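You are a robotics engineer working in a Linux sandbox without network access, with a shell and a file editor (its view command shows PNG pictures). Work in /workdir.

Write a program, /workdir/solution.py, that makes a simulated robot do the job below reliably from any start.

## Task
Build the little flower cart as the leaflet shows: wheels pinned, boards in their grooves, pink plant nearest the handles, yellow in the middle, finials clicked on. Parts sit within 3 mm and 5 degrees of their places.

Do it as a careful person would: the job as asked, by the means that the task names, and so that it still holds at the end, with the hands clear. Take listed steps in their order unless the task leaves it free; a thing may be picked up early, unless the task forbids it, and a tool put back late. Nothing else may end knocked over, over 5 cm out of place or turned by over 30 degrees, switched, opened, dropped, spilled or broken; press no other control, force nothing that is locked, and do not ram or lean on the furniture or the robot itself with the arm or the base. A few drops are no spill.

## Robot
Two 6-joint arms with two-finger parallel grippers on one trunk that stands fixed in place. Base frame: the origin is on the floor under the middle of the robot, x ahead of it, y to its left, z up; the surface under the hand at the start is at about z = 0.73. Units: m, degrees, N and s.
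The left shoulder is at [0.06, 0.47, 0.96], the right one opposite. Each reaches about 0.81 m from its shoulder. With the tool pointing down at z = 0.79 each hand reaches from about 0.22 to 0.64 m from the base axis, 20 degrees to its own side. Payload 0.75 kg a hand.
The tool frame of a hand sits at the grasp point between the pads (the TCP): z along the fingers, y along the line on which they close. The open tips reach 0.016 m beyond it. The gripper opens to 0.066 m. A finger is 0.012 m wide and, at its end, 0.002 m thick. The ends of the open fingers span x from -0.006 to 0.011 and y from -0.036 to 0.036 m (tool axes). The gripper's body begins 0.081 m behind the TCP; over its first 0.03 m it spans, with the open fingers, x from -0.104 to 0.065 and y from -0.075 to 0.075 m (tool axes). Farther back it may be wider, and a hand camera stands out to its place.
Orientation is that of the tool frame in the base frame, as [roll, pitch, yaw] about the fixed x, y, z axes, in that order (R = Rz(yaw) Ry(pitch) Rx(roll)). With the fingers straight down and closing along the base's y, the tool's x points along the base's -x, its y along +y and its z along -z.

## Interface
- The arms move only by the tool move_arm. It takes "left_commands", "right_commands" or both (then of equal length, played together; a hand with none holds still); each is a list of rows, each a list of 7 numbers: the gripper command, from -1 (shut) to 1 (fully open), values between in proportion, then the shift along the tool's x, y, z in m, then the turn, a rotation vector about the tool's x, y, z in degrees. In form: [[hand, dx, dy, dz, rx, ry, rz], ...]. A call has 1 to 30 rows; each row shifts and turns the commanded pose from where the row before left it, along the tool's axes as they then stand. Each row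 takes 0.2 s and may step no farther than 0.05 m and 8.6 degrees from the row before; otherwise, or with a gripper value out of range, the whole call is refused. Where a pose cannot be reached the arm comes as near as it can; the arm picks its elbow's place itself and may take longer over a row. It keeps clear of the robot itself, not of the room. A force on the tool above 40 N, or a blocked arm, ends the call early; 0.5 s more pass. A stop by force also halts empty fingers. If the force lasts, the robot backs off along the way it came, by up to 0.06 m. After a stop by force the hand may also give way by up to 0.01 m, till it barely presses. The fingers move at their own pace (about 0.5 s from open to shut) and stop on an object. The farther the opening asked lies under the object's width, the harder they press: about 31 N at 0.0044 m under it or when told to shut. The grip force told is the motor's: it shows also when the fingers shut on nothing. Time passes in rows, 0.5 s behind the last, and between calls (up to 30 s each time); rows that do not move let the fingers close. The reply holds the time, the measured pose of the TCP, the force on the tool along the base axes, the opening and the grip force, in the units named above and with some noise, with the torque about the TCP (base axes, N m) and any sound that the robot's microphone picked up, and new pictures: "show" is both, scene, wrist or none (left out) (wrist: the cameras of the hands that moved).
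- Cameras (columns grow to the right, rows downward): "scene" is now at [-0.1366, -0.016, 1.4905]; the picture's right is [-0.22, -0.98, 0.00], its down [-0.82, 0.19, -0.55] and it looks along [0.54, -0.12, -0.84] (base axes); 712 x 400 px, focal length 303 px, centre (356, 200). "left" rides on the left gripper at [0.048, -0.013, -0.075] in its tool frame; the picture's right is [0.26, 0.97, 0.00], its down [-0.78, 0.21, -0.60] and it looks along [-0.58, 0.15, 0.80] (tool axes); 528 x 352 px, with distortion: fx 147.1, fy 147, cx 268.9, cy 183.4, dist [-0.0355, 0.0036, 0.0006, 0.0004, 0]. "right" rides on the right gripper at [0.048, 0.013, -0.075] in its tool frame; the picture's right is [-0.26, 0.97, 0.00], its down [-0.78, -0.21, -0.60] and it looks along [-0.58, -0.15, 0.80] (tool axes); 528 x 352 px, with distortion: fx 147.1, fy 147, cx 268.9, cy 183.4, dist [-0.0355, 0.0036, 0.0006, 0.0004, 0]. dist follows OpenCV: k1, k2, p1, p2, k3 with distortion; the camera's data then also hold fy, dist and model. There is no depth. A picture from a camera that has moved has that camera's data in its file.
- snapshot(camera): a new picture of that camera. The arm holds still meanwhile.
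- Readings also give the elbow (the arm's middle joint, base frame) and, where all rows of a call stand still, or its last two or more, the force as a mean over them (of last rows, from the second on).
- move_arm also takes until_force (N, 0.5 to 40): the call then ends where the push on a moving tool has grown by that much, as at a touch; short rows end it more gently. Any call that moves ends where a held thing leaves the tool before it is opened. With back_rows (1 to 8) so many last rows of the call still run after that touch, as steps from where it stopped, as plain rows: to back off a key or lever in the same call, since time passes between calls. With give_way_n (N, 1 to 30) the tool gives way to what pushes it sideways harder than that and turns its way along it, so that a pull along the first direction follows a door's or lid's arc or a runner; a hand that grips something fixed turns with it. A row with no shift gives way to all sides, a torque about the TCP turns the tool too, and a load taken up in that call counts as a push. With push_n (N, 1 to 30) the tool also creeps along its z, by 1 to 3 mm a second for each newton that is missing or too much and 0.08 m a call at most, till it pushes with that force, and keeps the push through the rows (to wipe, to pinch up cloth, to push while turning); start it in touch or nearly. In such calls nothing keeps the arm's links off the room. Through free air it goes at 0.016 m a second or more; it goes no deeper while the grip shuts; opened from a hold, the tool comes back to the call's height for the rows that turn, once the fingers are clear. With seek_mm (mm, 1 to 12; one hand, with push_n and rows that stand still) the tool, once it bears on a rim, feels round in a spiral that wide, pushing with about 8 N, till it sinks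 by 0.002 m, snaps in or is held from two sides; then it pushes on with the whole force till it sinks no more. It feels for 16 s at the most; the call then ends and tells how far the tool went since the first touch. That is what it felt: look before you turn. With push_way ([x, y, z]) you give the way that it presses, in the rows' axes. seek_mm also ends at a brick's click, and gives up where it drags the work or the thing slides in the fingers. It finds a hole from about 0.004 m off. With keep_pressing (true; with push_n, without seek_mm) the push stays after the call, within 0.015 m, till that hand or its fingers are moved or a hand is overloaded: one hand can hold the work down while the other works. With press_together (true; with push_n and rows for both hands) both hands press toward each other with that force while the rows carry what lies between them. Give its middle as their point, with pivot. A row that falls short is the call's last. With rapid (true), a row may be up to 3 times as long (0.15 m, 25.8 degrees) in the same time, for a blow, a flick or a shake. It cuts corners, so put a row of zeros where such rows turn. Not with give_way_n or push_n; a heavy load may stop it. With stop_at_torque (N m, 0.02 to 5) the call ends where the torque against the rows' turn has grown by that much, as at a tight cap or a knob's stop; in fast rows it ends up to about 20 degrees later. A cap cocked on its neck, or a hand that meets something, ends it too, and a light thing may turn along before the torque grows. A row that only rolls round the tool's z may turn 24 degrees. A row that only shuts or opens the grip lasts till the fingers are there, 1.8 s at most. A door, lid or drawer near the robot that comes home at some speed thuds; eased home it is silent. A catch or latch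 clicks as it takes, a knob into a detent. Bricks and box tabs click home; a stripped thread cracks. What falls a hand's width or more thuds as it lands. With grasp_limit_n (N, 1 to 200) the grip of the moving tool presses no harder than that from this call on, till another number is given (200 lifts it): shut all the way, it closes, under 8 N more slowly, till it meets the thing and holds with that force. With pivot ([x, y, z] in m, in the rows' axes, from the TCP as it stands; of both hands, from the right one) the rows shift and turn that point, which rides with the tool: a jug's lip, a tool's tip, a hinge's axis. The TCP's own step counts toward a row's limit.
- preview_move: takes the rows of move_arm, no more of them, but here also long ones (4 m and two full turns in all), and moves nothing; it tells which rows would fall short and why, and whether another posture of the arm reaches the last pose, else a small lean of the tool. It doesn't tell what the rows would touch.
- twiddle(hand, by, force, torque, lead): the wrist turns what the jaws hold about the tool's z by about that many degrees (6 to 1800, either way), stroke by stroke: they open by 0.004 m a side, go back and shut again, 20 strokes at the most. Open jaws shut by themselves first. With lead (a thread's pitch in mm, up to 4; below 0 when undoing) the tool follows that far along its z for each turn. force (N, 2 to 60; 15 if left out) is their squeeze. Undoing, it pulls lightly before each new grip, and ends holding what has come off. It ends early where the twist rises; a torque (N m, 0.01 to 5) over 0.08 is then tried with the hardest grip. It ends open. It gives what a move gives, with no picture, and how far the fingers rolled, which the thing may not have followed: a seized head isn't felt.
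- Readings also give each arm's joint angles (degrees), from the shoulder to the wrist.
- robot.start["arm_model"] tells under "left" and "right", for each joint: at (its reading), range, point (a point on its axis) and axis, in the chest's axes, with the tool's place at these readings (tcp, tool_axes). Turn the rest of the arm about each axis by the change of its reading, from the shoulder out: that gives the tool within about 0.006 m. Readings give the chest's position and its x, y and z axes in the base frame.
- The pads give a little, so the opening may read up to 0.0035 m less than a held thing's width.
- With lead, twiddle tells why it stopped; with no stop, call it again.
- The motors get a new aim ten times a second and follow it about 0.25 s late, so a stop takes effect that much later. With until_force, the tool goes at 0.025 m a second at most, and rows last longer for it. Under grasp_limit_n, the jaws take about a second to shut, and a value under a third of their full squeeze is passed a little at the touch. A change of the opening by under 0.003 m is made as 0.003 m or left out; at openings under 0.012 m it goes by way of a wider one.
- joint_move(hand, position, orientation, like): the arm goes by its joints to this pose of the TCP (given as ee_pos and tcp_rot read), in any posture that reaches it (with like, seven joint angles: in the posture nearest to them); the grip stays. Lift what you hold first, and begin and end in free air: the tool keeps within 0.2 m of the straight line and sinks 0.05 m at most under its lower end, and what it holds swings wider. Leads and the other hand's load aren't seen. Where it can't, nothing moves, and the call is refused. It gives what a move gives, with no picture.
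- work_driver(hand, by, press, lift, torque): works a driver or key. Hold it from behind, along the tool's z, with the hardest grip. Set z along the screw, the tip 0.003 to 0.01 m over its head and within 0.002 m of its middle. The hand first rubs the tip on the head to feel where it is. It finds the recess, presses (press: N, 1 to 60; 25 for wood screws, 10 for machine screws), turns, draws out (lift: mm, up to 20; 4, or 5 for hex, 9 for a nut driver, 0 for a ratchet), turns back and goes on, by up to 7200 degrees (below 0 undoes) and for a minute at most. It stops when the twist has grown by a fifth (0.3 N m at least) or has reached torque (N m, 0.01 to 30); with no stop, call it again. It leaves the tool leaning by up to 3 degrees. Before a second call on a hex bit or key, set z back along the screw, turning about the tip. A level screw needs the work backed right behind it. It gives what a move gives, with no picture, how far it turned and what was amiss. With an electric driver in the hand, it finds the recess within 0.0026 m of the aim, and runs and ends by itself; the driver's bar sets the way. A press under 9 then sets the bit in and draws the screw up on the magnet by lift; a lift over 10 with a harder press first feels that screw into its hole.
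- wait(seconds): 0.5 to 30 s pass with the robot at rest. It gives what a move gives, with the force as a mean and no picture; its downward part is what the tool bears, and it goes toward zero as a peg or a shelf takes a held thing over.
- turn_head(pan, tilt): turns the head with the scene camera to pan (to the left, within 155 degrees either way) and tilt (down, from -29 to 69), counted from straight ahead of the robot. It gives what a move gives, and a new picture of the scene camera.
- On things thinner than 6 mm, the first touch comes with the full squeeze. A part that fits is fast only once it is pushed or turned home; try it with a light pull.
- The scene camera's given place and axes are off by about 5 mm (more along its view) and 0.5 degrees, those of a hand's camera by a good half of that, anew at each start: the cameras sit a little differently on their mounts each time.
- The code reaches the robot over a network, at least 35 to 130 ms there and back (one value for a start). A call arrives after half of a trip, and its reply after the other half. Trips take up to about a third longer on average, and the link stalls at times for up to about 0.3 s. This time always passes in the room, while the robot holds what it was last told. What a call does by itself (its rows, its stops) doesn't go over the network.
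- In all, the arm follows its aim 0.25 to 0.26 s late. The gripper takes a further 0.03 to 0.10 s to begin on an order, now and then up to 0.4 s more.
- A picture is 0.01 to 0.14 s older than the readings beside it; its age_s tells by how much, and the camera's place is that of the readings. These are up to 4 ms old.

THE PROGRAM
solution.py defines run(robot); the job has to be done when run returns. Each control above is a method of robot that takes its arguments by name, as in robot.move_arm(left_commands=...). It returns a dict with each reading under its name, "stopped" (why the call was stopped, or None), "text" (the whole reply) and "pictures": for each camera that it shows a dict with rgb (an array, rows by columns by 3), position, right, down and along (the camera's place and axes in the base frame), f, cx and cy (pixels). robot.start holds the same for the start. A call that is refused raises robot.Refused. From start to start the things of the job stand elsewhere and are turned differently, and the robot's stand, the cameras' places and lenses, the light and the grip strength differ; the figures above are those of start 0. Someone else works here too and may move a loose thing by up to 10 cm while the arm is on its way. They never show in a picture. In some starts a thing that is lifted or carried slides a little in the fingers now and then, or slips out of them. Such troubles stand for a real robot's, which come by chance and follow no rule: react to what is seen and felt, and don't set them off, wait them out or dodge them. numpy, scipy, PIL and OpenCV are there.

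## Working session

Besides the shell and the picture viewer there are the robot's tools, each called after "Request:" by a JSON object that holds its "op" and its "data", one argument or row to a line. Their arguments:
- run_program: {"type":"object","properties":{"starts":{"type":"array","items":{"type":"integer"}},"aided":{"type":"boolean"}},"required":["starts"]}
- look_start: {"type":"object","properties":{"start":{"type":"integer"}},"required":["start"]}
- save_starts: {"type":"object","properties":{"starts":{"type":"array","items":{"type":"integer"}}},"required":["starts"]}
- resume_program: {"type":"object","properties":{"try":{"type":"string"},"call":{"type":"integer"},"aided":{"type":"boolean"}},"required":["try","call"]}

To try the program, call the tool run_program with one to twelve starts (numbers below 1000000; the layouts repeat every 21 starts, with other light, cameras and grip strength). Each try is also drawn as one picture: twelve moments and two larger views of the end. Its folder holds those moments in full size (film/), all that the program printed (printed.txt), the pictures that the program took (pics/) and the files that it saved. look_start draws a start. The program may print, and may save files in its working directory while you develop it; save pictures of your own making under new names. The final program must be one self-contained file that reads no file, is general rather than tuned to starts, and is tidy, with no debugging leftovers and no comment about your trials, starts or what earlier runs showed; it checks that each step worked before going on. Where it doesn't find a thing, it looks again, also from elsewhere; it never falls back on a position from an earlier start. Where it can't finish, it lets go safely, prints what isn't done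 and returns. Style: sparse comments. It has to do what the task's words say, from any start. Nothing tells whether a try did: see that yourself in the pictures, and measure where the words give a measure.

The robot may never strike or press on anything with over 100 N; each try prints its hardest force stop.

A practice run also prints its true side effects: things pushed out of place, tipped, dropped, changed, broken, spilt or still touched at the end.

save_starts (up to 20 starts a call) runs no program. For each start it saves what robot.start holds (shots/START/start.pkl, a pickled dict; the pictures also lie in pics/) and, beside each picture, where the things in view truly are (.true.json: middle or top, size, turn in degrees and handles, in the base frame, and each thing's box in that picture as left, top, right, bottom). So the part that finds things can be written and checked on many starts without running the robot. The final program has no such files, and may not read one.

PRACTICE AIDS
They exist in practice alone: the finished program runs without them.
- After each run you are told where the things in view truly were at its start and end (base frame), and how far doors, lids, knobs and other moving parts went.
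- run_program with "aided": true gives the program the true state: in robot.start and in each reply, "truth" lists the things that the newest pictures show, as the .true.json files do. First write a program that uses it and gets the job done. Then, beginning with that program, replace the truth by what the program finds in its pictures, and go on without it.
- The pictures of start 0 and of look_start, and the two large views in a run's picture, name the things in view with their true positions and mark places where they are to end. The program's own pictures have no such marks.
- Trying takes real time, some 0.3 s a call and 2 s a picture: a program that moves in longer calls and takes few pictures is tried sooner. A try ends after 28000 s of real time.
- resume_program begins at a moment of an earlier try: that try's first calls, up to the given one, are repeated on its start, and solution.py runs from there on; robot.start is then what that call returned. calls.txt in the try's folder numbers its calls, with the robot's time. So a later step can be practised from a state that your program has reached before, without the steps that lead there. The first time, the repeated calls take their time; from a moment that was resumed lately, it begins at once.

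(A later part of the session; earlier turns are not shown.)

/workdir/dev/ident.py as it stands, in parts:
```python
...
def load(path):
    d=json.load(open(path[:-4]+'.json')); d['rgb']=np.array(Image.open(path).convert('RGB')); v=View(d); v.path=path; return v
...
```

Request:
{"op": "run_program", "data": {
  "starts": [0,1,2,3,4,5,6,7,8,9],
  "aided": true
}}

```text
start 0: the program ran to its end; ended at 17 s after 14 calls; force stops 0; side effects: none; picture: runs/011_start0/film.png
truly, at the start (base frame, m): cart chassis middle [0.443, 0.021, 0.777], turned 89.0 degrees; side board middle [0.423, 0.309, 0.755], turned -87.0 degrees; side board middle [0.473, 0.312, 0.755], turned -87.0 degrees; tail board middle [0.522, 0.315, 0.755], turned -87.0 degrees; cart wheel middle [0.552, -0.227, 0.782], turned -88.0 degrees; canopy pole middle [0.557, -0.336, 0.813], turned -88.0 degrees; cart wheel middle [0.612, -0.224, 0.782], turned -88.0 degrees; canopy pole middle [0.617, -0.334, 0.813], turned -88.0 degrees; striped canopy middle [0.625, 0.213, 0.754], turned -93.0 degrees; pink potted plant middle [0.468, -0.198, 0.766], turned -85.0 degrees; yellow potted plant middle [0.321, -0.331, 0.766], turned -66.0 degrees; purple potted plant middle [0.361, -0.244, 0.766], turned 62.0 degrees; ball finial middle [0.597, 0.479, 0.739], turned -61.0 degrees; ball finial middle [0.607, 0.045, 0.739], turned 159.0 degrees; board rack middle [0.473, 0.312, 0.739], turned -87.0 degrees; wheel rack middle [0.584, -0.27, 0.743], turned -88.0 degrees
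truly, at the end (base frame, m): cart chassis middle [0.443, 0.021, 0.777], turned 89.0 degrees; side board middle [0.423, 0.309, 0.755], turned -87.0 degrees; side board middle [0.473, 0.312, 0.755], turned -87.0 degrees; tail board middle [0.522, 0.315, 0.755], turned -87.0 degrees; cart wheel middle [0.552, -0.227, 0.782], turned -88.0 degrees; canopy pole middle [0.557, -0.336, 0.813], turned -88.0 degrees; cart wheel middle [0.612, -0.224, 0.782], turned -88.0 degrees; canopy pole middle [0.617, -0.334, 0.813], turned -88.0 degrees; striped canopy middle [0.625, 0.213, 0.754], turned -93.0 degrees; pink potted plant middle [0.468, -0.198, 0.766], turned -85.0 degrees; yellow potted plant middle [0.321, -0.331, 0.766], turned -66.0 degrees; purple potted plant middle [0.361, -0.244, 0.766], turned 62.0 degrees; ball finial middle [0.607, 0.045, 0.739], turned 159.0 degrees; flower dish middle [0.475, -0.55, 0.738], turned -90.0 degrees; leaflet middle [0.422, 0.791, 0.863], turned -180.0 degrees; column sleeve middle [0.545, -0.435, 0.757], turned -90.0 degrees

start 1: the program ran to its end; ended at 18 s after 14 calls; force stops 0; side effects: none; picture: runs/011_start1/film.png
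truly, at the start (base frame, m): cart chassis middle [0.512, 0.028, 0.777], turned -90.0 degrees; side board middle [0.473, 0.294, 0.755], turned -88.0 degrees; side board middle [0.523, 0.296, 0.755], turned -88.0 degrees; tail board middle [0.573, 0.298, 0.755], turned -88.0 degrees; cart wheel middle [0.606, -0.206, 0.782], turned -112.0 degrees; canopy pole middle [0.565, -0.308, 0.813], turned -112.0 degrees; cart wheel middle [0.662, -0.229, 0.782], turned -112.0 degrees; canopy pole middle [0.62, -0.331, 0.813], turned -112.0 degrees; striped canopy middle [0.67, 0.185, 0.754], turned -90.0 degrees; pink potted plant middle [0.362, -0.104, 0.766], turned 44.0 degrees; yellow potted plant middle [0.32, -0.336, 0.766], turned 90.0 degrees; purple potted plant middle [0.324, -0.193, 0.766], turned -1.0 degrees; ball finial middle [0.388, 0.384, 0.739], turned 123.0 degrees
truly, at the end (base frame, m): cart chassis middle [0.512, 0.028, 0.777], turned -90.0 degrees; side board middle [0.473, 0.294, 0.755], turned -88.0 degrees; side board middle [0.523, 0.296, 0.755], turned -88.0 degrees; tail board middle [0.573, 0.298, 0.755], turned -88.0 degrees; cart wheel middle [0.606, -0.206, 0.782], turned -112.0 degrees; canopy pole middle [0.565, -0.308, 0.813], turned -112.0 degrees; cart wheel middle [0.662, -0.229, 0.782], turned -112.0 degrees; canopy pole middle [0.62, -0.331, 0.813], turned -112.0 degrees; striped canopy middle [0.67, 0.185, 0.754], turned -90.0 degrees; pink potted plant middle [0.362, -0.104, 0.766], turned 44.0 degrees; yellow potted plant middle [0.32, -0.336, 0.766], turned 90.0 degrees; purple potted plant middle [0.324, -0.193, 0.766], turned -1.0 degrees; ball finial middle [0.649, 0.417, 0.739], turned -56.0 degrees; flower dish middle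 [0.475, -0.55, 0.738], turned -90.0 degrees; leaflet middle [0.423, 0.791, 0.863], turned 180.0 degrees; column sleeve middle [0.545, -0.435, 0.757], turned -90.0 degrees

start 2: the program ran to its end; ended at 18 s after 14 calls; force stops 0; side effects: none; picture: runs/011_start2/film.png
truly, at the start (base frame, m): cart chassis middle [0.48, 0.059, 0.777], turned -83.0 degrees; side board middle [0.376, 0.36, 0.755], turned -99.0 degrees; side board middle [0.425, 0.353, 0.755], turned -99.0 degrees; tail board middle [0.475, 0.346, 0.755], turned -99.0 degrees; cart wheel middle [0.564, -0.249, 0.782], turned -86.0 degrees; canopy pole middle [0.572, -0.358, 0.813], turned -86.0 degrees; cart wheel middle [0.624, -0.245, 0.782], turned -86.0 degrees; canopy pole middle [0.631, -0.354, 0.813], turned -86.0 degrees; striped canopy middle [0.67, 0.185, 0.754], turned -90.0 degrees; pink potted plant middle [0.411, -0.171, 0.766], turned 176.0 degrees; yellow potted plant middle [0.44, -0.373, 0.766], turned 97.0 degrees; purple potted plant middle [0.228, -0.233, 0.766], turned -97.0 degrees; wheel rack middle [0.597, -0.292, 0.743], turned -86.0 degrees; board rack middle [0.425, 0.353, 0.739], turned -99.0 degrees
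truly, at the end (base frame, m): cart chassis middle [0.48, 0.059, 0.777], turned -83.0 degrees; side board middle [0.376, 0.36, 0.755], turned -99.0 degrees; side board middle [0.425, 0.353, 0.755], turned -99.0 degrees; tail board middle [0.475, 0.346, 0.755], turned -99.0 degrees; cart wheel middle [0.564, -0.249, 0.782], turned -86.0 degrees; canopy pole middle [0.572, -0.358, 0.813], turned -86.0 degrees; cart wheel middle [0.624, -0.245, 0.782], turned -86.0 degrees; canopy pole middle [0.631, -0.354, 0.813], turned -86.0 degrees; striped canopy middle [0.67, 0.185, 0.754], turned -90.0 degrees; pink potted plant middle [0.411, -0.171, 0.766], turned 176.0 degrees; yellow potted plant middle [0.44, -0.373, 0.766], turned 97.0 degrees; purple potted plant middle [0.228, -0.233, 0.766], turned -97.0 degrees; ball finial middle [0.629, 0.373, 0.739], turned -156.0 degrees; flower dish middle [0.475, -0.55, 0.738], turned -90.0 degrees; leaflet middle [0.423, 0.791, 0.863], turned 180.0 degrees; board rack middle [0.425, 0.353, 0.739], turned -99.0 degrees

start 3: the program ran to its end; ended at 18 s after 14 calls; force stops 0; side effects: none; picture: runs/011_start3/film.png
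truly, at the start (base frame, m): cart chassis middle [0.363, 0.062, 0.777], turned 80.0 degrees; side board middle [0.346, 0.33, 0.755], turned -82.0 degrees; side board middle [0.395, 0.337, 0.755], turned -82.0 degrees; tail board middle [0.445, 0.344, 0.755], turned -82.0 degrees; cart wheel middle [0.621, -0.067, 0.782], turned -91.0 degrees; linch pin middle [0.563, -0.173, 0.736], turned -98.0 degrees; canopy pole middle [0.618, -0.177, 0.813], turned -91.0 degrees; cart wheel middle [0.681, -0.068, 0.782], turned -91.0 degrees; linch pin middle [0.515, -0.28, 0.736], turned -179.0 degrees; canopy pole middle [0.678, -0.178, 0.813], turned -91.0 degrees; striped canopy middle [0.591, 0.26, 0.754], turned -104.0 degrees; pink potted plant middle [0.474, -0.136, 0.766], turned 13.0 degrees; yellow potted plant middle [0.386, -0.362, 0.766], turned -170.0 degrees; purple potted plant middle [0.443, -0.217, 0.766], turned -78.0 degrees; ball finial middle [0.506, 0.491, 0.739], turned 143.0 degrees; ball finial middle [0.523, -0.013, 0.739], turned 106.0 degrees
truly, at the end (base frame, m): cart chassis middle [0.363, 0.062, 0.777], turned 80.0 degrees; side board middle [0.346, 0.33, 0.755], turned -82.0 degrees; side board middle [0.395, 0.337, 0.755], turned -82.0 degrees; tail board middle [0.445, 0.344, 0.755], turned -82.0 degrees; cart wheel middle [0.621, -0.067, 0.782], turned -91.0 degrees; linch pin middle [0.563, -0.173, 0.736], turned -98.0 degrees; canopy pole middle [0.618, -0.177, 0.813], turned -91.0 degrees; cart wheel middle [0.681, -0.068, 0.782], turned -91.0 degrees; linch pin middle [0.515, -0.28, 0.736], turned -179.0 degrees; canopy pole middle [0.678, -0.178, 0.813], turned -91.0 degrees; striped canopy middle [0.591, 0.26, 0.754], turned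 -104.0 degrees; pink potted plant middle [0.474, -0.136, 0.766], turned 13.0 degrees; yellow potted plant middle [0.386, -0.362, 0.766], turned -170.0 degrees; purple potted plant middle [0.443, -0.217, 0.766], turned -78.0 degrees; ball finial middle [0.506, 0.491, 0.739], turned 143.0 degrees; ball finial middle [0.523, -0.013, 0.739], turned 106.0 degrees

start 4: the program ran to its end; ended at 17 s after 14 calls; force stops 0; side effects: none; picture: runs/011_start4/film.png
truly, at the start (base frame, m): cart chassis middle [0.34, 0.04, 0.777], turned -73.0 degrees; side board middle [0.347, 0.327, 0.755], turned -91.0 degrees; side board middle [0.397, 0.325, 0.755], turned -91.0 degrees; tail board middle [0.447, 0.324, 0.755], turned -91.0 degrees; cart wheel middle [0.616, -0.214, 0.782], turned -117.0 degrees; canopy pole middle [0.566, -0.312, 0.813], turned -117.0 degrees; cart wheel middle [0.67, -0.242, 0.782], turned -117.0 degrees; canopy pole middle [0.62, -0.339, 0.813], turned -117.0 degrees; striped canopy middle [0.598, 0.217, 0.754], turned -78.0 degrees; pink potted plant middle [0.583, 0.033, 0.766], turned 100.0 degrees; yellow potted plant middle [0.34, -0.259, 0.766], turned -6.0 degrees; purple potted plant middle [0.477, -0.276, 0.766], turned -2.0 degrees; ball finial middle [0.671, 0.378, 0.739], turned 37.0 degrees; ball finial middle [0.576, 0.495, 0.739], turned -61.0 degrees; candelabra foot middle [0.505, -0.715, 0.789], turned -90.0 degrees; drip pan middle [0.45, -0.845, 0.736], turned -90.0 degrees
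truly, at the end (base frame, m): cart chassis middle [0.34, 0.04, 0.777], turned -73.0 degrees; side board middle [0.347, 0.327, 0.755], turned -91.0 degrees; side board middle [0.397, 0.325, 0.755], turned -91.0 degrees; tail board middle [0.447, 0.324, 0.755], turned -91.0 degrees; cart wheel middle [0.616, -0.214, 0.782], turned -117.0 degrees; canopy pole middle [0.566, -0.312, 0.813], turned -117.0 degrees; cart wheel middle [0.67, -0.242, 0.782], turned -117.0 degrees; canopy pole middle [0.62, -0.339, 0.813], turned -117.0 degrees; striped canopy middle [0.598, 0.217, 0.754], turned -78.0 degrees; pink potted plant middle [0.583, 0.033, 0.766], turned 100.0 degrees; yellow potted plant middle [0.34, -0.259, 0.766], turned -6.0 degrees; purple potted plant middle [0.477, -0.276, 0.766], turned -2.0 degrees; ball finial middle [0.671, 0.378, 0.739], turned 37.0 degrees; ball finial middle [0.576, 0.495, 0.739], turned -61.0 degrees; flower dish middle [0.475, -0.55, 0.738], turned -90.0 degrees; leaflet middle [0.423, 0.791, 0.863], turned 180.0 degrees

start 5: the program ran to its end; ended at 16 s after 14 calls; force stops 0; side effects: none; picture: runs/011_start5/film.png
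truly, at the start (base frame, m): cart chassis middle [0.515, 0.126, 0.777], turned -90.0 degrees; side board middle [0.357, 0.44, 0.755], turned -118.0 degrees; side board middle [0.401, 0.416, 0.755], turned -118.0 degrees; tail board middle [0.445, 0.393, 0.755], turned -118.0 degrees; cart wheel middle [0.6, -0.107, 0.782], turned -98.0 degrees; linch pin middle [0.422, -0.125, 0.736], turned -10.0 degrees; canopy pole middle [0.584, -0.216, 0.813], turned -98.0 degrees; cart wheel middle [0.659, -0.115, 0.782], turned -98.0 degrees; canopy pole middle [0.644, -0.224, 0.813], turned -98.0 degrees; striped canopy middle [0.67, 0.285, 0.754], turned -90.0 degrees; pink potted plant middle [0.317, 0.018, 0.766], turned -172.0 degrees; yellow potted plant middle [0.342, -0.186, 0.766], turned 174.0 degrees; purple potted plant middle [0.339, 0.132, 0.766], turned 156.0 degrees; ball finial middle [0.763, 0.444, 0.739], turned 165.0 degrees; drip pan middle [0.45, -0.745, 0.736], turned -90.0 degrees; candelabra foot middle [0.505, -0.615, 0.789], turned -90.0 degrees
truly, at the end (base frame, m): cart chassis middle [0.515, 0.126, 0.777], turned -90.0 degrees; side board middle [0.357, 0.44, 0.755], turned -118.0 degrees; side board middle [0.401, 0.416, 0.755], turned -118.0 degrees; tail board middle [0.445, 0.393, 0.755], turned -118.0 degrees; cart wheel middle [0.6, -0.107, 0.782], turned -98.0 degrees; linch pin middle [0.422, -0.125, 0.736], turned -10.0 degrees; canopy pole middle [0.584, -0.216, 0.813], turned -98.0 degrees; cart wheel middle [0.659, -0.115, 0.782], turned -98.0 degrees; canopy pole middle [0.644, -0.224, 0.813], turned -98.0 degrees; striped canopy middle [0.67, 0.285, 0.754], turned -90.0 degrees; pink potted plant middle [0.317, 0.018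, 0.766], turned -172.0 degrees; yellow potted plant middle [0.342, -0.186, 0.766], turned 174.0 degrees; purple potted plant middle [0.339, 0.132, 0.766], turned 156.0 degrees; board rack middle [0.401, 0.416, 0.739], turned -118.0 degrees; flower dish middle [0.475, -0.45, 0.738], turned -90.0 degrees; candelabra foot middle [0.505, -0.615, 0.789], turned -90.0 degrees

start 6: the program ran to its end; ended at 17 s after 14 calls; force stops 0; side effects: none; picture: runs/011_start6/film.png
truly, at the start (base frame, m): cart chassis middle [0.434, 0.073, 0.777], turned -90.0 degrees; side board middle [0.371, 0.382, 0.755], turned -127.0 degrees; side board middle [0.412, 0.352, 0.755], turned -127.0 degrees; tail board middle [0.452, 0.322, 0.755], turned -127.0 degrees; cart wheel middle [0.587, -0.213, 0.782], turned -73.0 degrees; canopy pole middle [0.619, -0.318, 0.813], turned -73.0 degrees; cart wheel middle [0.645, -0.195, 0.782], turned -73.0 degrees; canopy pole middle [0.676, -0.301, 0.813], turned -73.0 degrees; striped canopy middle [0.648, 0.175, 0.754], turned -87.0 degrees; pink potted plant middle [0.416, -0.116, 0.766], turned 127.0 degrees; yellow potted plant middle [0.373, -0.379, 0.766], turned -90.0 degrees; purple potted plant middle [0.257, -0.159, 0.766], turned -69.0 degrees; ball finial middle [0.559, -0.089, 0.739], turned 37.0 degrees
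truly, at the end (base frame, m): cart chassis middle [0.434, 0.073, 0.777], turned -90.0 degrees; side board middle [0.371, 0.382, 0.755], turned -127.0 degrees; side board middle [0.412, 0.352, 0.755], turned -127.0 degrees; tail board middle [0.452, 0.322, 0.755], turned -127.0 degrees; cart wheel middle [0.587, -0.213, 0.782], turned -73.0 degrees; canopy pole middle [0.619, -0.318, 0.813], turned -73.0 degrees; cart wheel middle [0.645, -0.195, 0.782], turned -73.0 degrees; canopy pole middle [0.676, -0.301, 0.813], turned -73.0 degrees; striped canopy middle [0.648, 0.175, 0.754], turned -87.0 degrees; pink potted plant middle [0.416, -0.116, 0.766], turned 127.0 degrees; yellow potted plant middle [0.373, -0.379, 0.766], turned -90.0 degrees; purple potted plant middle [0.257, -0.159, 0.766], turned -69.0 degrees; ball finial middle [0.559, -0.089, 0.739], turned 37.0 degrees; flower dish middle [0.475, -0.55, 0.738], turned -90.0 degrees; leaflet middle [0.423, 0.791, 0.863], turned 180.0 degrees; board rack middle [0.412, 0.352, 0.739], turned -127.0 degrees

start 7: the program ran to its end; ended at 18 s after 14 calls; force stops 0; side effects: none; picture: runs/011_start7/film.png
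truly, at the start (base frame, m): cart chassis middle [0.503, 0.069, 0.777], turned -91.0 degrees; side board middle [0.336, 0.399, 0.755], turned -102.0 degrees; side board middle [0.385, 0.389, 0.755], turned -102.0 degrees; tail board middle [0.434, 0.379, 0.755], turned -102.0 degrees; cart wheel middle [0.528, -0.178, 0.782], turned -57.0 degrees; canopy pole middle [0.587, -0.271, 0.813], turned -57.0 degrees; cart wheel middle [0.578, -0.146, 0.782], turned -57.0 degrees; canopy pole middle [0.638, -0.238, 0.813], turned -57.0 degrees; striped canopy middle [0.67, 0.235, 0.754], turned -90.0 degrees; pink potted plant middle [0.336, 0.017, 0.766], turned -122.0 degrees; yellow potted plant middle [0.321, -0.238, 0.766], turned -143.0 degrees; purple potted plant middle [0.326, -0.137, 0.766], turned -34.0 degrees; ball finial middle [0.438, 0.532, 0.739], turned -175.0 degrees; ball finial middle [0.64, 0.389, 0.739], turned -147.0 degrees; board rack middle [0.385, 0.389, 0.739], turned -102.0 degrees; wheel rack middle [0.577, -0.2, 0.743], turned -57.0 degrees
truly, at the end (base frame, m): cart chassis middle [0.503, 0.069, 0.777], turned -91.0 degrees; side board middle [0.336, 0.399, 0.755], turned -102.0 degrees; side board middle [0.385, 0.389, 0.755], turned -102.0 degrees; tail board middle [0.434, 0.379, 0.755], turned -102.0 degrees; cart wheel middle [0.528, -0.178, 0.782], turned -57.0 degrees; canopy pole middle [0.587, -0.271, 0.813], turned -57.0 degrees; cart wheel middle [0.578, -0.146, 0.782], turned -57.0 degrees; canopy pole middle [0.638, -0.238, 0.813], turned -57.0 degrees; striped canopy middle [0.67, 0.235, 0.754], turned -90.0 degrees; pink potted plant middle [0.336, 0.017, 0.766], turned -122.0 degrees; yellow potted plant middle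 [0.321, -0.238, 0.766], turned -143.0 degrees; purple potted plant middle [0.326, -0.137, 0.766], turned -34.0 degrees; ball finial middle [0.438, 0.532, 0.739], turned -175.0 degrees; ball finial middle [0.64, 0.389, 0.739], turned -147.0 degrees; board rack middle [0.385, 0.389, 0.739], turned -102.0 degrees; flower dish middle [0.475, -0.5, 0.738], turned -90.0 degrees

start 8: the program ran to its end; ended at 17 s after 14 calls; force stops 0; side effects: none; picture: runs/011_start8/film.png
truly, at the start (base frame, m): cart chassis middle [0.453, 0.061, 0.777], turned 34.0 degrees; side board middle [0.51, 0.381, 0.755], turned -94.0 degrees; side board middle [0.56, 0.378, 0.755], turned -94.0 degrees; tail board middle [0.61, 0.375, 0.755], turned -94.0 degrees; cart wheel middle [0.585, -0.164, 0.782], turned -85.0 degrees; canopy pole middle [0.595, -0.273, 0.813], turned -85.0 degrees; cart wheel middle [0.645, -0.158, 0.782], turned -85.0 degrees; canopy pole middle [0.655, -0.268, 0.813], turned -85.0 degrees; striped canopy middle [0.712, 0.172, 0.754], turned -90.0 degrees; pink potted plant middle [0.51, -0.242, 0.766], turned 177.0 degrees; yellow potted plant middle [0.516, -0.36, 0.766], turned -127.0 degrees; purple potted plant middle [0.404, -0.315, 0.766], turned -61.0 degrees; ball finial middle [0.367, 0.395, 0.739], turned 101.0 degrees; ball finial middle [0.403, 0.351, 0.739], turned 92.0 degrees; drip pan middle [0.5, -0.795, 0.736], turned -90.0 degrees; candelabra foot middle [0.555, -0.665, 0.789], turned -90.0 degrees
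truly, at the end (base frame, m): cart chassis middle [0.453, 0.061, 0.777], turned 34.0 degrees; side board middle [0.51, 0.381, 0.755], turned -94.0 degrees; side board middle [0.56, 0.378, 0.755], turned -94.0 degrees; tail board middle [0.61, 0.375, 0.755], turned -94.0 degrees; cart wheel middle [0.585, -0.164, 0.782], turned -85.0 degrees; canopy pole middle [0.595, -0.273, 0.813], turned -85.0 degrees; cart wheel middle [0.645, -0.158, 0.782], turned -85.0 degrees; canopy pole middle [0.655, -0.268, 0.813], turned -85.0 degrees; striped canopy middle [0.712, 0.172, 0.754], turned -90.0 degrees; pink potted plant middle [0.51, -0.242, 0.766], turned 177.0 degrees; yellow potted plant middle [0.516, -0.36, 0.766], turned -127.0 degrees; purple potted plant middle [0.404, -0.315, 0.766], turned -61.0 degrees; ball finial middle [0.367, 0.395, 0.739], turned 101.0 degrees; ball finial middle [0.403, 0.351, 0.739], turned 92.0 degrees; flower dish middle [0.525, -0.5, 0.738], turned -90.0 degrees; candelabra foot middle [0.555, -0.665, 0.789], turned -90.0 degrees

start 9: the program ran to its end; ended at 17 s after 14 calls; force stops 0; side effects: none; picture: runs/011_start9/film.png
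truly, at the start (base frame, m): cart chassis middle [0.419, 0.096, 0.777], turned 11.0 degrees; side board middle [0.465, 0.334, 0.755], turned -92.0 degrees; side board middle [0.515, 0.332, 0.755], turned -92.0 degrees; tail board middle [0.565, 0.33, 0.755], turned -92.0 degrees; cart wheel middle [0.555, -0.2, 0.782], turned -90.0 degrees; linch pin middle [0.389, -0.145, 0.736], turned 168.0 degrees; canopy pole middle [0.555, -0.31, 0.813], turned -90.0 degrees; cart wheel middle [0.615, -0.2, 0.782], turned -90.0 degrees; canopy pole middle [0.615, -0.31, 0.813], turned -90.0 degrees; striped canopy middle [0.67, 0.185, 0.754], turned -90.0 degrees; pink potted plant middle [0.35, -0.387, 0.766], turned -105.0 degrees; yellow potted plant middle [0.45, -0.152, 0.766], turned -151.0 degrees; purple potted plant middle [0.3, -0.233, 0.766], turned -175.0 degrees; ball finial middle [0.325, 0.277, 0.739], turned -113.0 degrees; ball finial middle [0.66, 0.417, 0.739], turned 133.0 degrees; wheel rack middle [0.585, -0.245, 0.743], turned -90.0 degrees
truly, at the end (base frame, m): cart chassis middle [0.419, 0.096, 0.777], turned 11.0 degrees; side board middle [0.465, 0.334, 0.755], turned -92.0 degrees; side board middle [0.515, 0.332, 0.755], turned -92.0 degrees; tail board middle [0.565, 0.33, 0.755], turned -92.0 degrees; cart wheel middle [0.555, -0.2, 0.782], turned -90.0 degrees; linch pin middle [0.389, -0.145, 0.736], turned 168.0 degrees; canopy pole middle [0.555, -0.31, 0.813], turned -90.0 degrees; cart wheel middle [0.615, -0.2, 0.782], turned -90.0 degrees; canopy pole middle [0.615, -0.31, 0.813], turned -90.0 degrees; striped canopy middle [0.67, 0.185, 0.754], turned -90.0 degrees; pink potted plant middle [0.35, -0.387, 0.766], turned -105.0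 degrees; yellow potted plant middle [0.45, -0.152, 0.766], turned -151.0 degrees; purple potted plant middle [0.3, -0.233, 0.766], turned -175.0 degrees; ball finial middle [0.325, 0.277, 0.739], turned -113.0 degrees; flower dish middle [0.475, -0.55, 0.738], turned -90.0 degrees; leaflet middle [0.423, 0.791, 0.863], turned 180.0 degrees
```

```bash
cd /workdir; ls runs/011_start0/pics; python3 - <<'EOF'
import pickle,numpy as np,cv2
ims=[]
for s in range(10):
    L=pickle.load(open(f'runs/011_start{s}/log.pkl','rb'))
    h=[x for x in L if x[0]=='head'][0][1]
    p=h['pictures']['scene']; f=p['f']
    im=np.array(p['rgb'])[...,:3]
    k=f/300
    w,hh=int(200*k),int(85*k)
    c=im[200+int(18*k)-hh:200+int(18*k)+hh,356-w:356+w]
    ims.append(cv2.resize(c,(800,340),interpolation=cv2.INTER_CUBIC))
m=np.vstack([np.hstack(ims[i:i+2]) for i in range(0,10,2)])
cv2.imwrite('pics/a.png',m[...,::-1]); print(m.shape, list(h.keys()), list(p.keys()))
EOF
```

```text
000_left.json
000_left.png
000_right.json
000_right.png
000_scene.json
000_scene.png
003_scene.json
003_scene.png
004_scene.json
004_scene.png
006_left.json
006_left.png
008_left.json
008_left.png
012_right.json
012_right.png
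014_right.json
014_right.png
(1700, 1600, 3) ['stopped', 'text', 'time', 'left_ee_pos', 'left_tcp_rot', 'left_ft_force', 'left_wrist_torque', 'left_finger_gap', 'left_finger_force', 'left_joint angles', 'left_elbow', 'right_ee_pos', 'right_tcp_rot', 'right_ft_force', 'right_wrist_torque', 'right_finger_gap', 'right_finger_force', 'right_joint angles', 'right_elbow', 'chest position', 'chest axes', 'head pan, tilt', 'truth', 'pictures'] ['position', 'right', 'down', 'along', 'f', 'cx', 'cy', 'age_s', 'rgb']
```

View /workdir/pics/a.png

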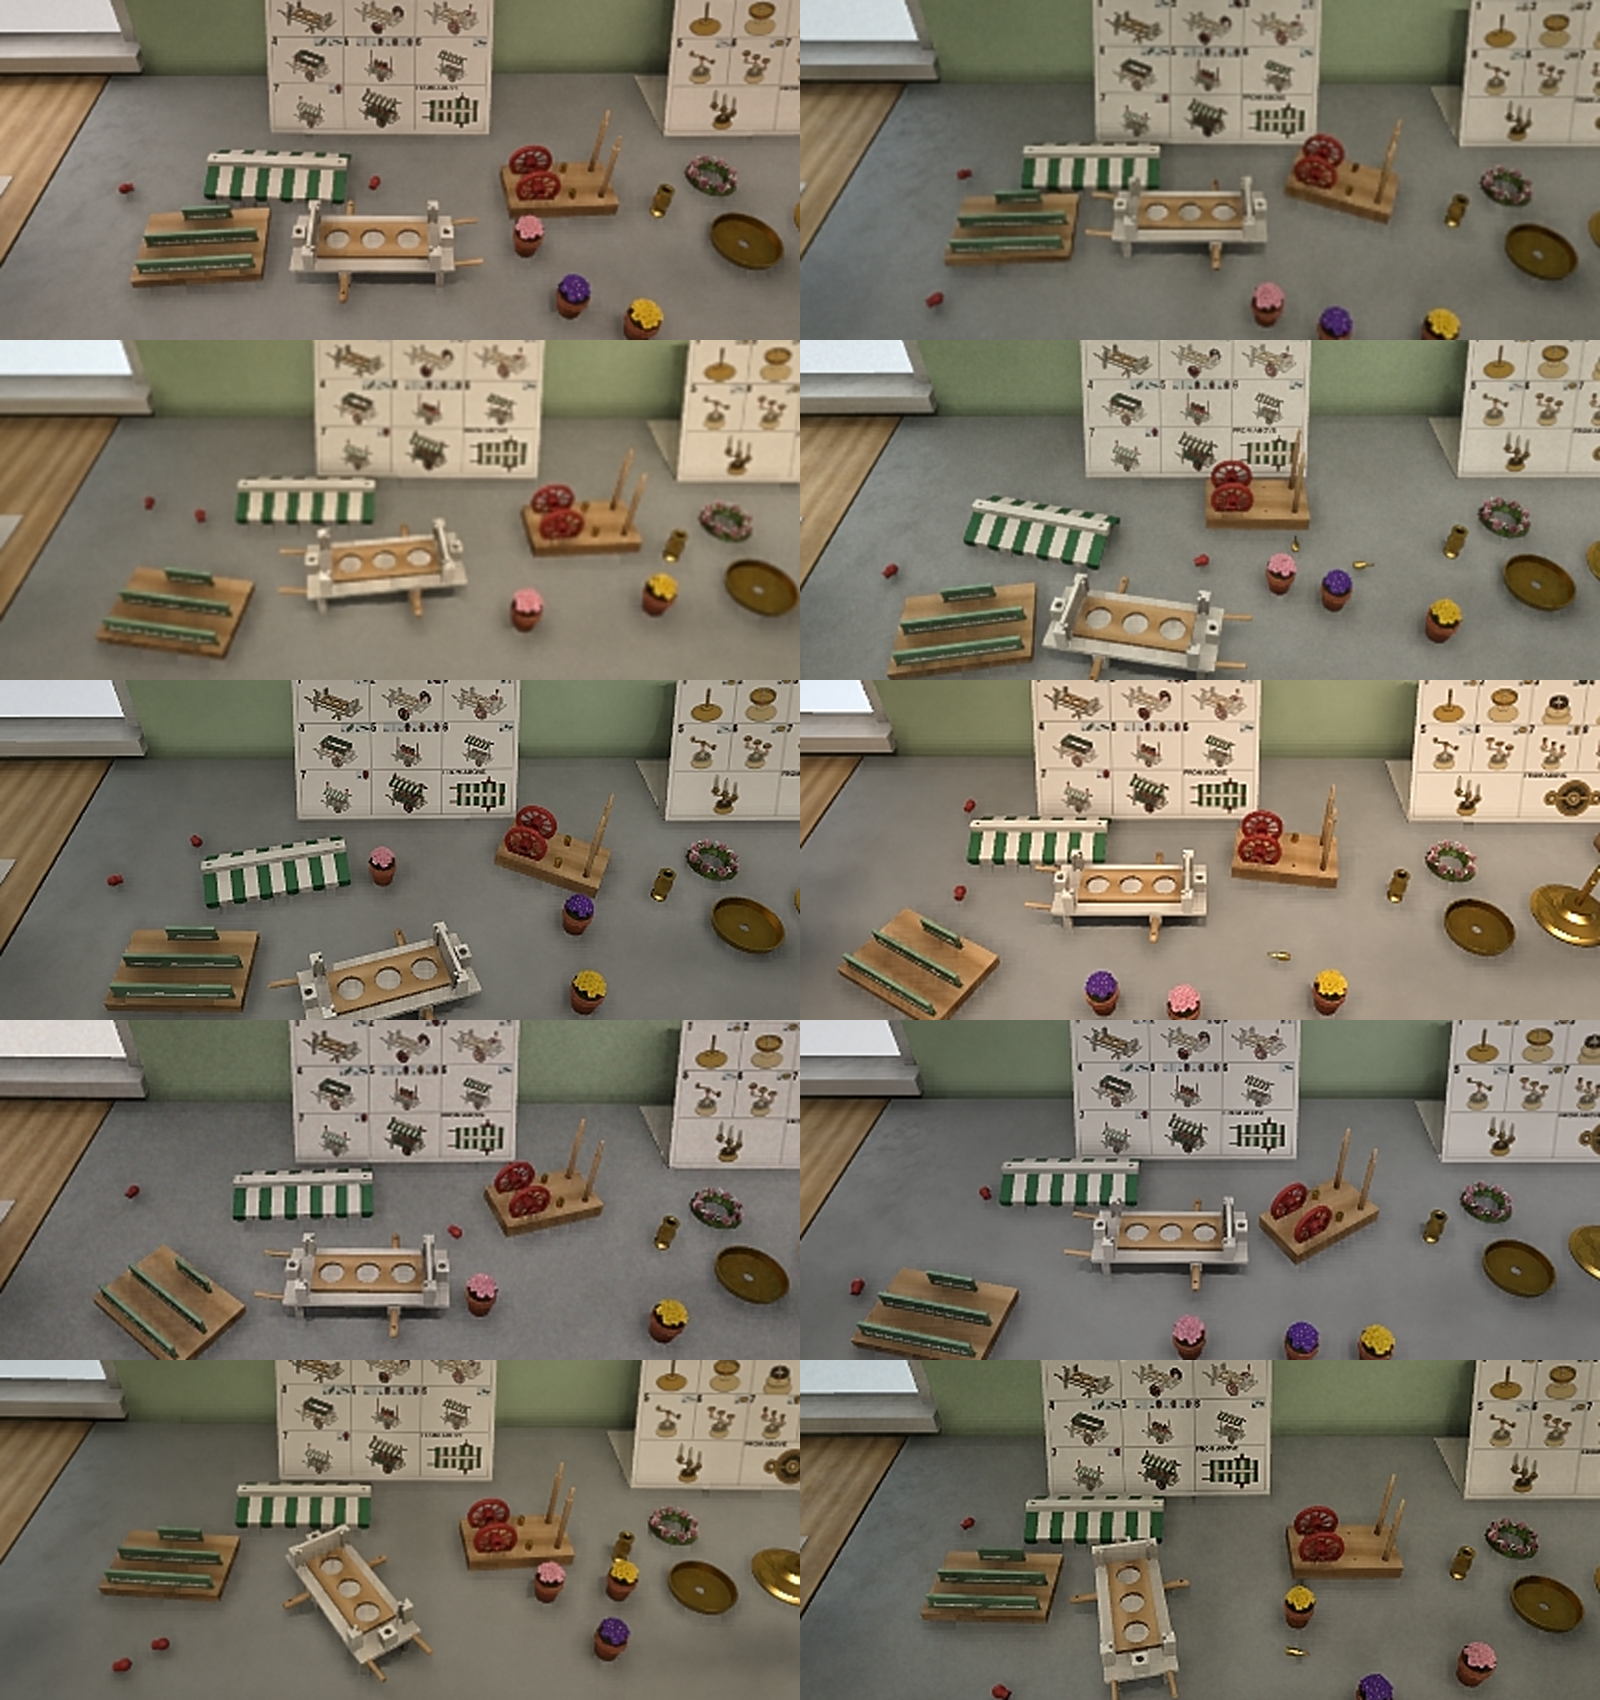

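```bash
cd /workdir; cat dev/ident.py; python3 - <<'EOF'
import pickle
d=pickle.load(open('dev/ba2.pkl','rb'))
P=[x for x in (d if isinstance(d,(list,tuple)) else d.values()) if isinstance(x,dict) and 'dl' in x][0]
print({k:round(float(v),1) for k,v in P.items()})
L=pickle.load(open('runs/011_start0/log.pkl','rb'))
for x in L:
    if x[0]=='head':
        print([(t['name'],t['centre'],t['size'],t['yaw'],t['tilt']) for t in x[1]['truth'] if 'leaf' in t['name'] or 'sleeve' in t['name'] or 'wreath' in t['name'] or 'ring' in t['name']] if isinstance(x[1]['truth'],list) else x[1]['truth'].keys())
EOF
```

```text
import sys, json, glob, pickle, time
from PIL import Image
for f in ('10_math','20_solid','25_edges'): exec(open(f'/workdir/dev/{f}.py').read())
def load(path):
    d=json.load(open(path[:-4]+'.json')); d['rgb']=np.array(Image.open(path).convert('RGB')); v=View(d); v.path=path; return v
def render(view,cam,bodies,roi=None):
    W,H=view.size; u,v=np.meshgrid(np.arange(W),np.arange(H)); rays=view.rays(np.stack([u,v],-1).reshape(-1,2))@cam[:3,:3].T
    out=[]
    for k in range(0,len(rays),20000):
        t,c,n,w=cast(bodies,cam[:3,3],rays[k:k+20000]); out.append(COLOURS[c]*(0.68+0.32*n[:,2:]+0.08*n[:,:1]))
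    return np.concatenate(out).reshape(H,W,3).astype(np.uint8)
def overlay(view,E,sc=3,res=None,crop=True,pad=15):
    im=cv2.resize(view.rgb.clip(0,255).astype(np.uint8),None,fx=sc,fy=sc,interpolation=cv2.INTER_CUBIC)
    for k,(p,n) in enumerate(zip(E.uv,E.normal)):
        t=np.array([n[1],-n[0]])*0.7; a=((p+0.5-t)*sc-0.5)*16; b=((p+0.5+t)*sc-0.5)*16
        col=(0,255,255) if res is None else ((0,255,0) if abs(res[k])<0.5 else (255,255,0) if abs(res[k])<1.2 else (255,0,255))
        cv2.line(im,tuple(int(x) for x in a),tuple(int(x) for x in b),col,1,cv2.LINE_AA,4)
    if crop and len(E):
        lo=np.maximum(E.uv.min(0)-pad,0).astype(int)*sc; hi=(E.uv.max(0)+pad).astype(int)*sc; im=im[lo[1]:hi[1],lo[0]:hi[0]]
    return im[::-1,::-1] if view.size[0]==528 else im
def sheet(ims,out,W=1900):
    rows=[[]]
    for i in ims:
        if rows[-1] and sum(j.shape[1] for j in rows[-1])+i.shape[1]>W: rows.append([])
        rows[-1].append(i)
    S=np.zeros((sum(max(j.shape[0] for j in r) for r in rows),max(sum(j.shape[1] for j in r) for r in rows),3),np.uint8); y=0
    for r in rows:
        x=0
        for j in r: S[y:y+j.shape[0],x:x+j.shape[1]]=j; x+=j.shape[1]
        y+=max(j.shape[0] for j in r)
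    Image.fromarray(S).save(out)
def dark_mask(paths):
    m=np.median([np.array(Image.open(p).convert('L')) for p in paths],0)<62
    m=cv2.morphologyEx(m.astype(np.uint8),cv2.MORPH_OPEN,np.ones((3,3)))
    return cv2.dilate(m,np.ones((7,7))).astype(np.float32)
{'dl': 118.8, 'dw': 49.8, 'dz0': 48.7, 'dz': 55.7, 'tl': 81.0, 'tw': 32.0, 'tz': 64.0, 'hx': 52.8, 'hr': 18.1, 'sx': 109.0, 'sh': 9.0, 'sz': 80.1, 'sr': 5.4, 'sr2': 6.7, 'px': 86.6, 'py': 38.5, 'px1': 98.0, 'py1': 49.9, 'lx': 82.1, 'ly': 34.1, 'gx': 93.4, 'gy': 45.5, 'pz': 89.9, 'fx0': 87.3, 'fx1': 92.9, 'fz': 93.7, 'ax': 39.9, 'az': 39.0, 'ar': 6.1, 'al': 92.0, 'ac': 2.9, 'pin': 80.8, 'pr': 2.5, 'hy': 37.5, 'hz': 57.6, 'hrad': 3.8, 'hl': 160.1, 'lgx': -99.9, 'lgy': 36.0, 'lgh': 5.7, 'bx': 8.9, 'by0': 40.3, 'by1': 49.6, 'bz': 30.5, 'ppx': 40.6, 'ppy': 30.6, 'pph': 6.8, 'brl': 97.4, 'brw': 65.0, 'brh': 17.8, 'slw': 3.7, 'sll': 87.0, 'sls': 39.0, 'bl': 86.0, 'bw': 2.7, 'bz1': 43.8, 'bsz': 18.9, 'bsh': 2.3, 'bsl': 78.8, 'tsl': 30.2, 'wrl': 89.8, 'wrw': 49.8, 'wrh': 26.8, 'wx': -44.8, 'wy': 29.8, 'pnx': 15.0, 'pox': 64.9, 'wz': 51.6, 'wR': 36.4, 'wr': 29.0, 'wt': 4.0, 'hubr': 9.8, 'hubl': 11.2, 'bore': 7.8, 'hub2r': 12.5, 'hub2l': 2.5, 'spr': 2.2, 'wa0': 8.9, 'wa1': 8.7, 'por': 5.0, 'pot': 3.2, 'posh': 130.1, 'poz': 6.0, 'potip': 1.6, 'potl': 3.6, 'pnr': 5.8, 'pnz': 42.7, 'cl': 121.1, 'crw': 9.0, 'crz': 49.0, 'crz0': 33.0, 'chx': 109.1, 'chr': 3.6, 'cw': 55.1, 'cez': 15.0, 'cs0': 41.3, 'cn': 11.0, 'cth': 1.9, 'csl': 121.1, 'cvz': 5.0, 'pb': 16.4, 'pt': 21.3, 'prim': 23.0, 'prz': 32.1, 'ph': 43.3, 'fr': 9.4, 'fsr': 7.1, 'fc': 2.9, 'shy': 11.0, 'ppw': 2.8, 'pin_r': 20.5}
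[('leaflet', [0.422, 0.791, 0.863], [0.42, 0.193, 0.265], -180.0, 0)]
[('leaflet', [0.422, 0.791, 0.863], [0.42, 0.193, 0.265], -180.0, 0)]
```

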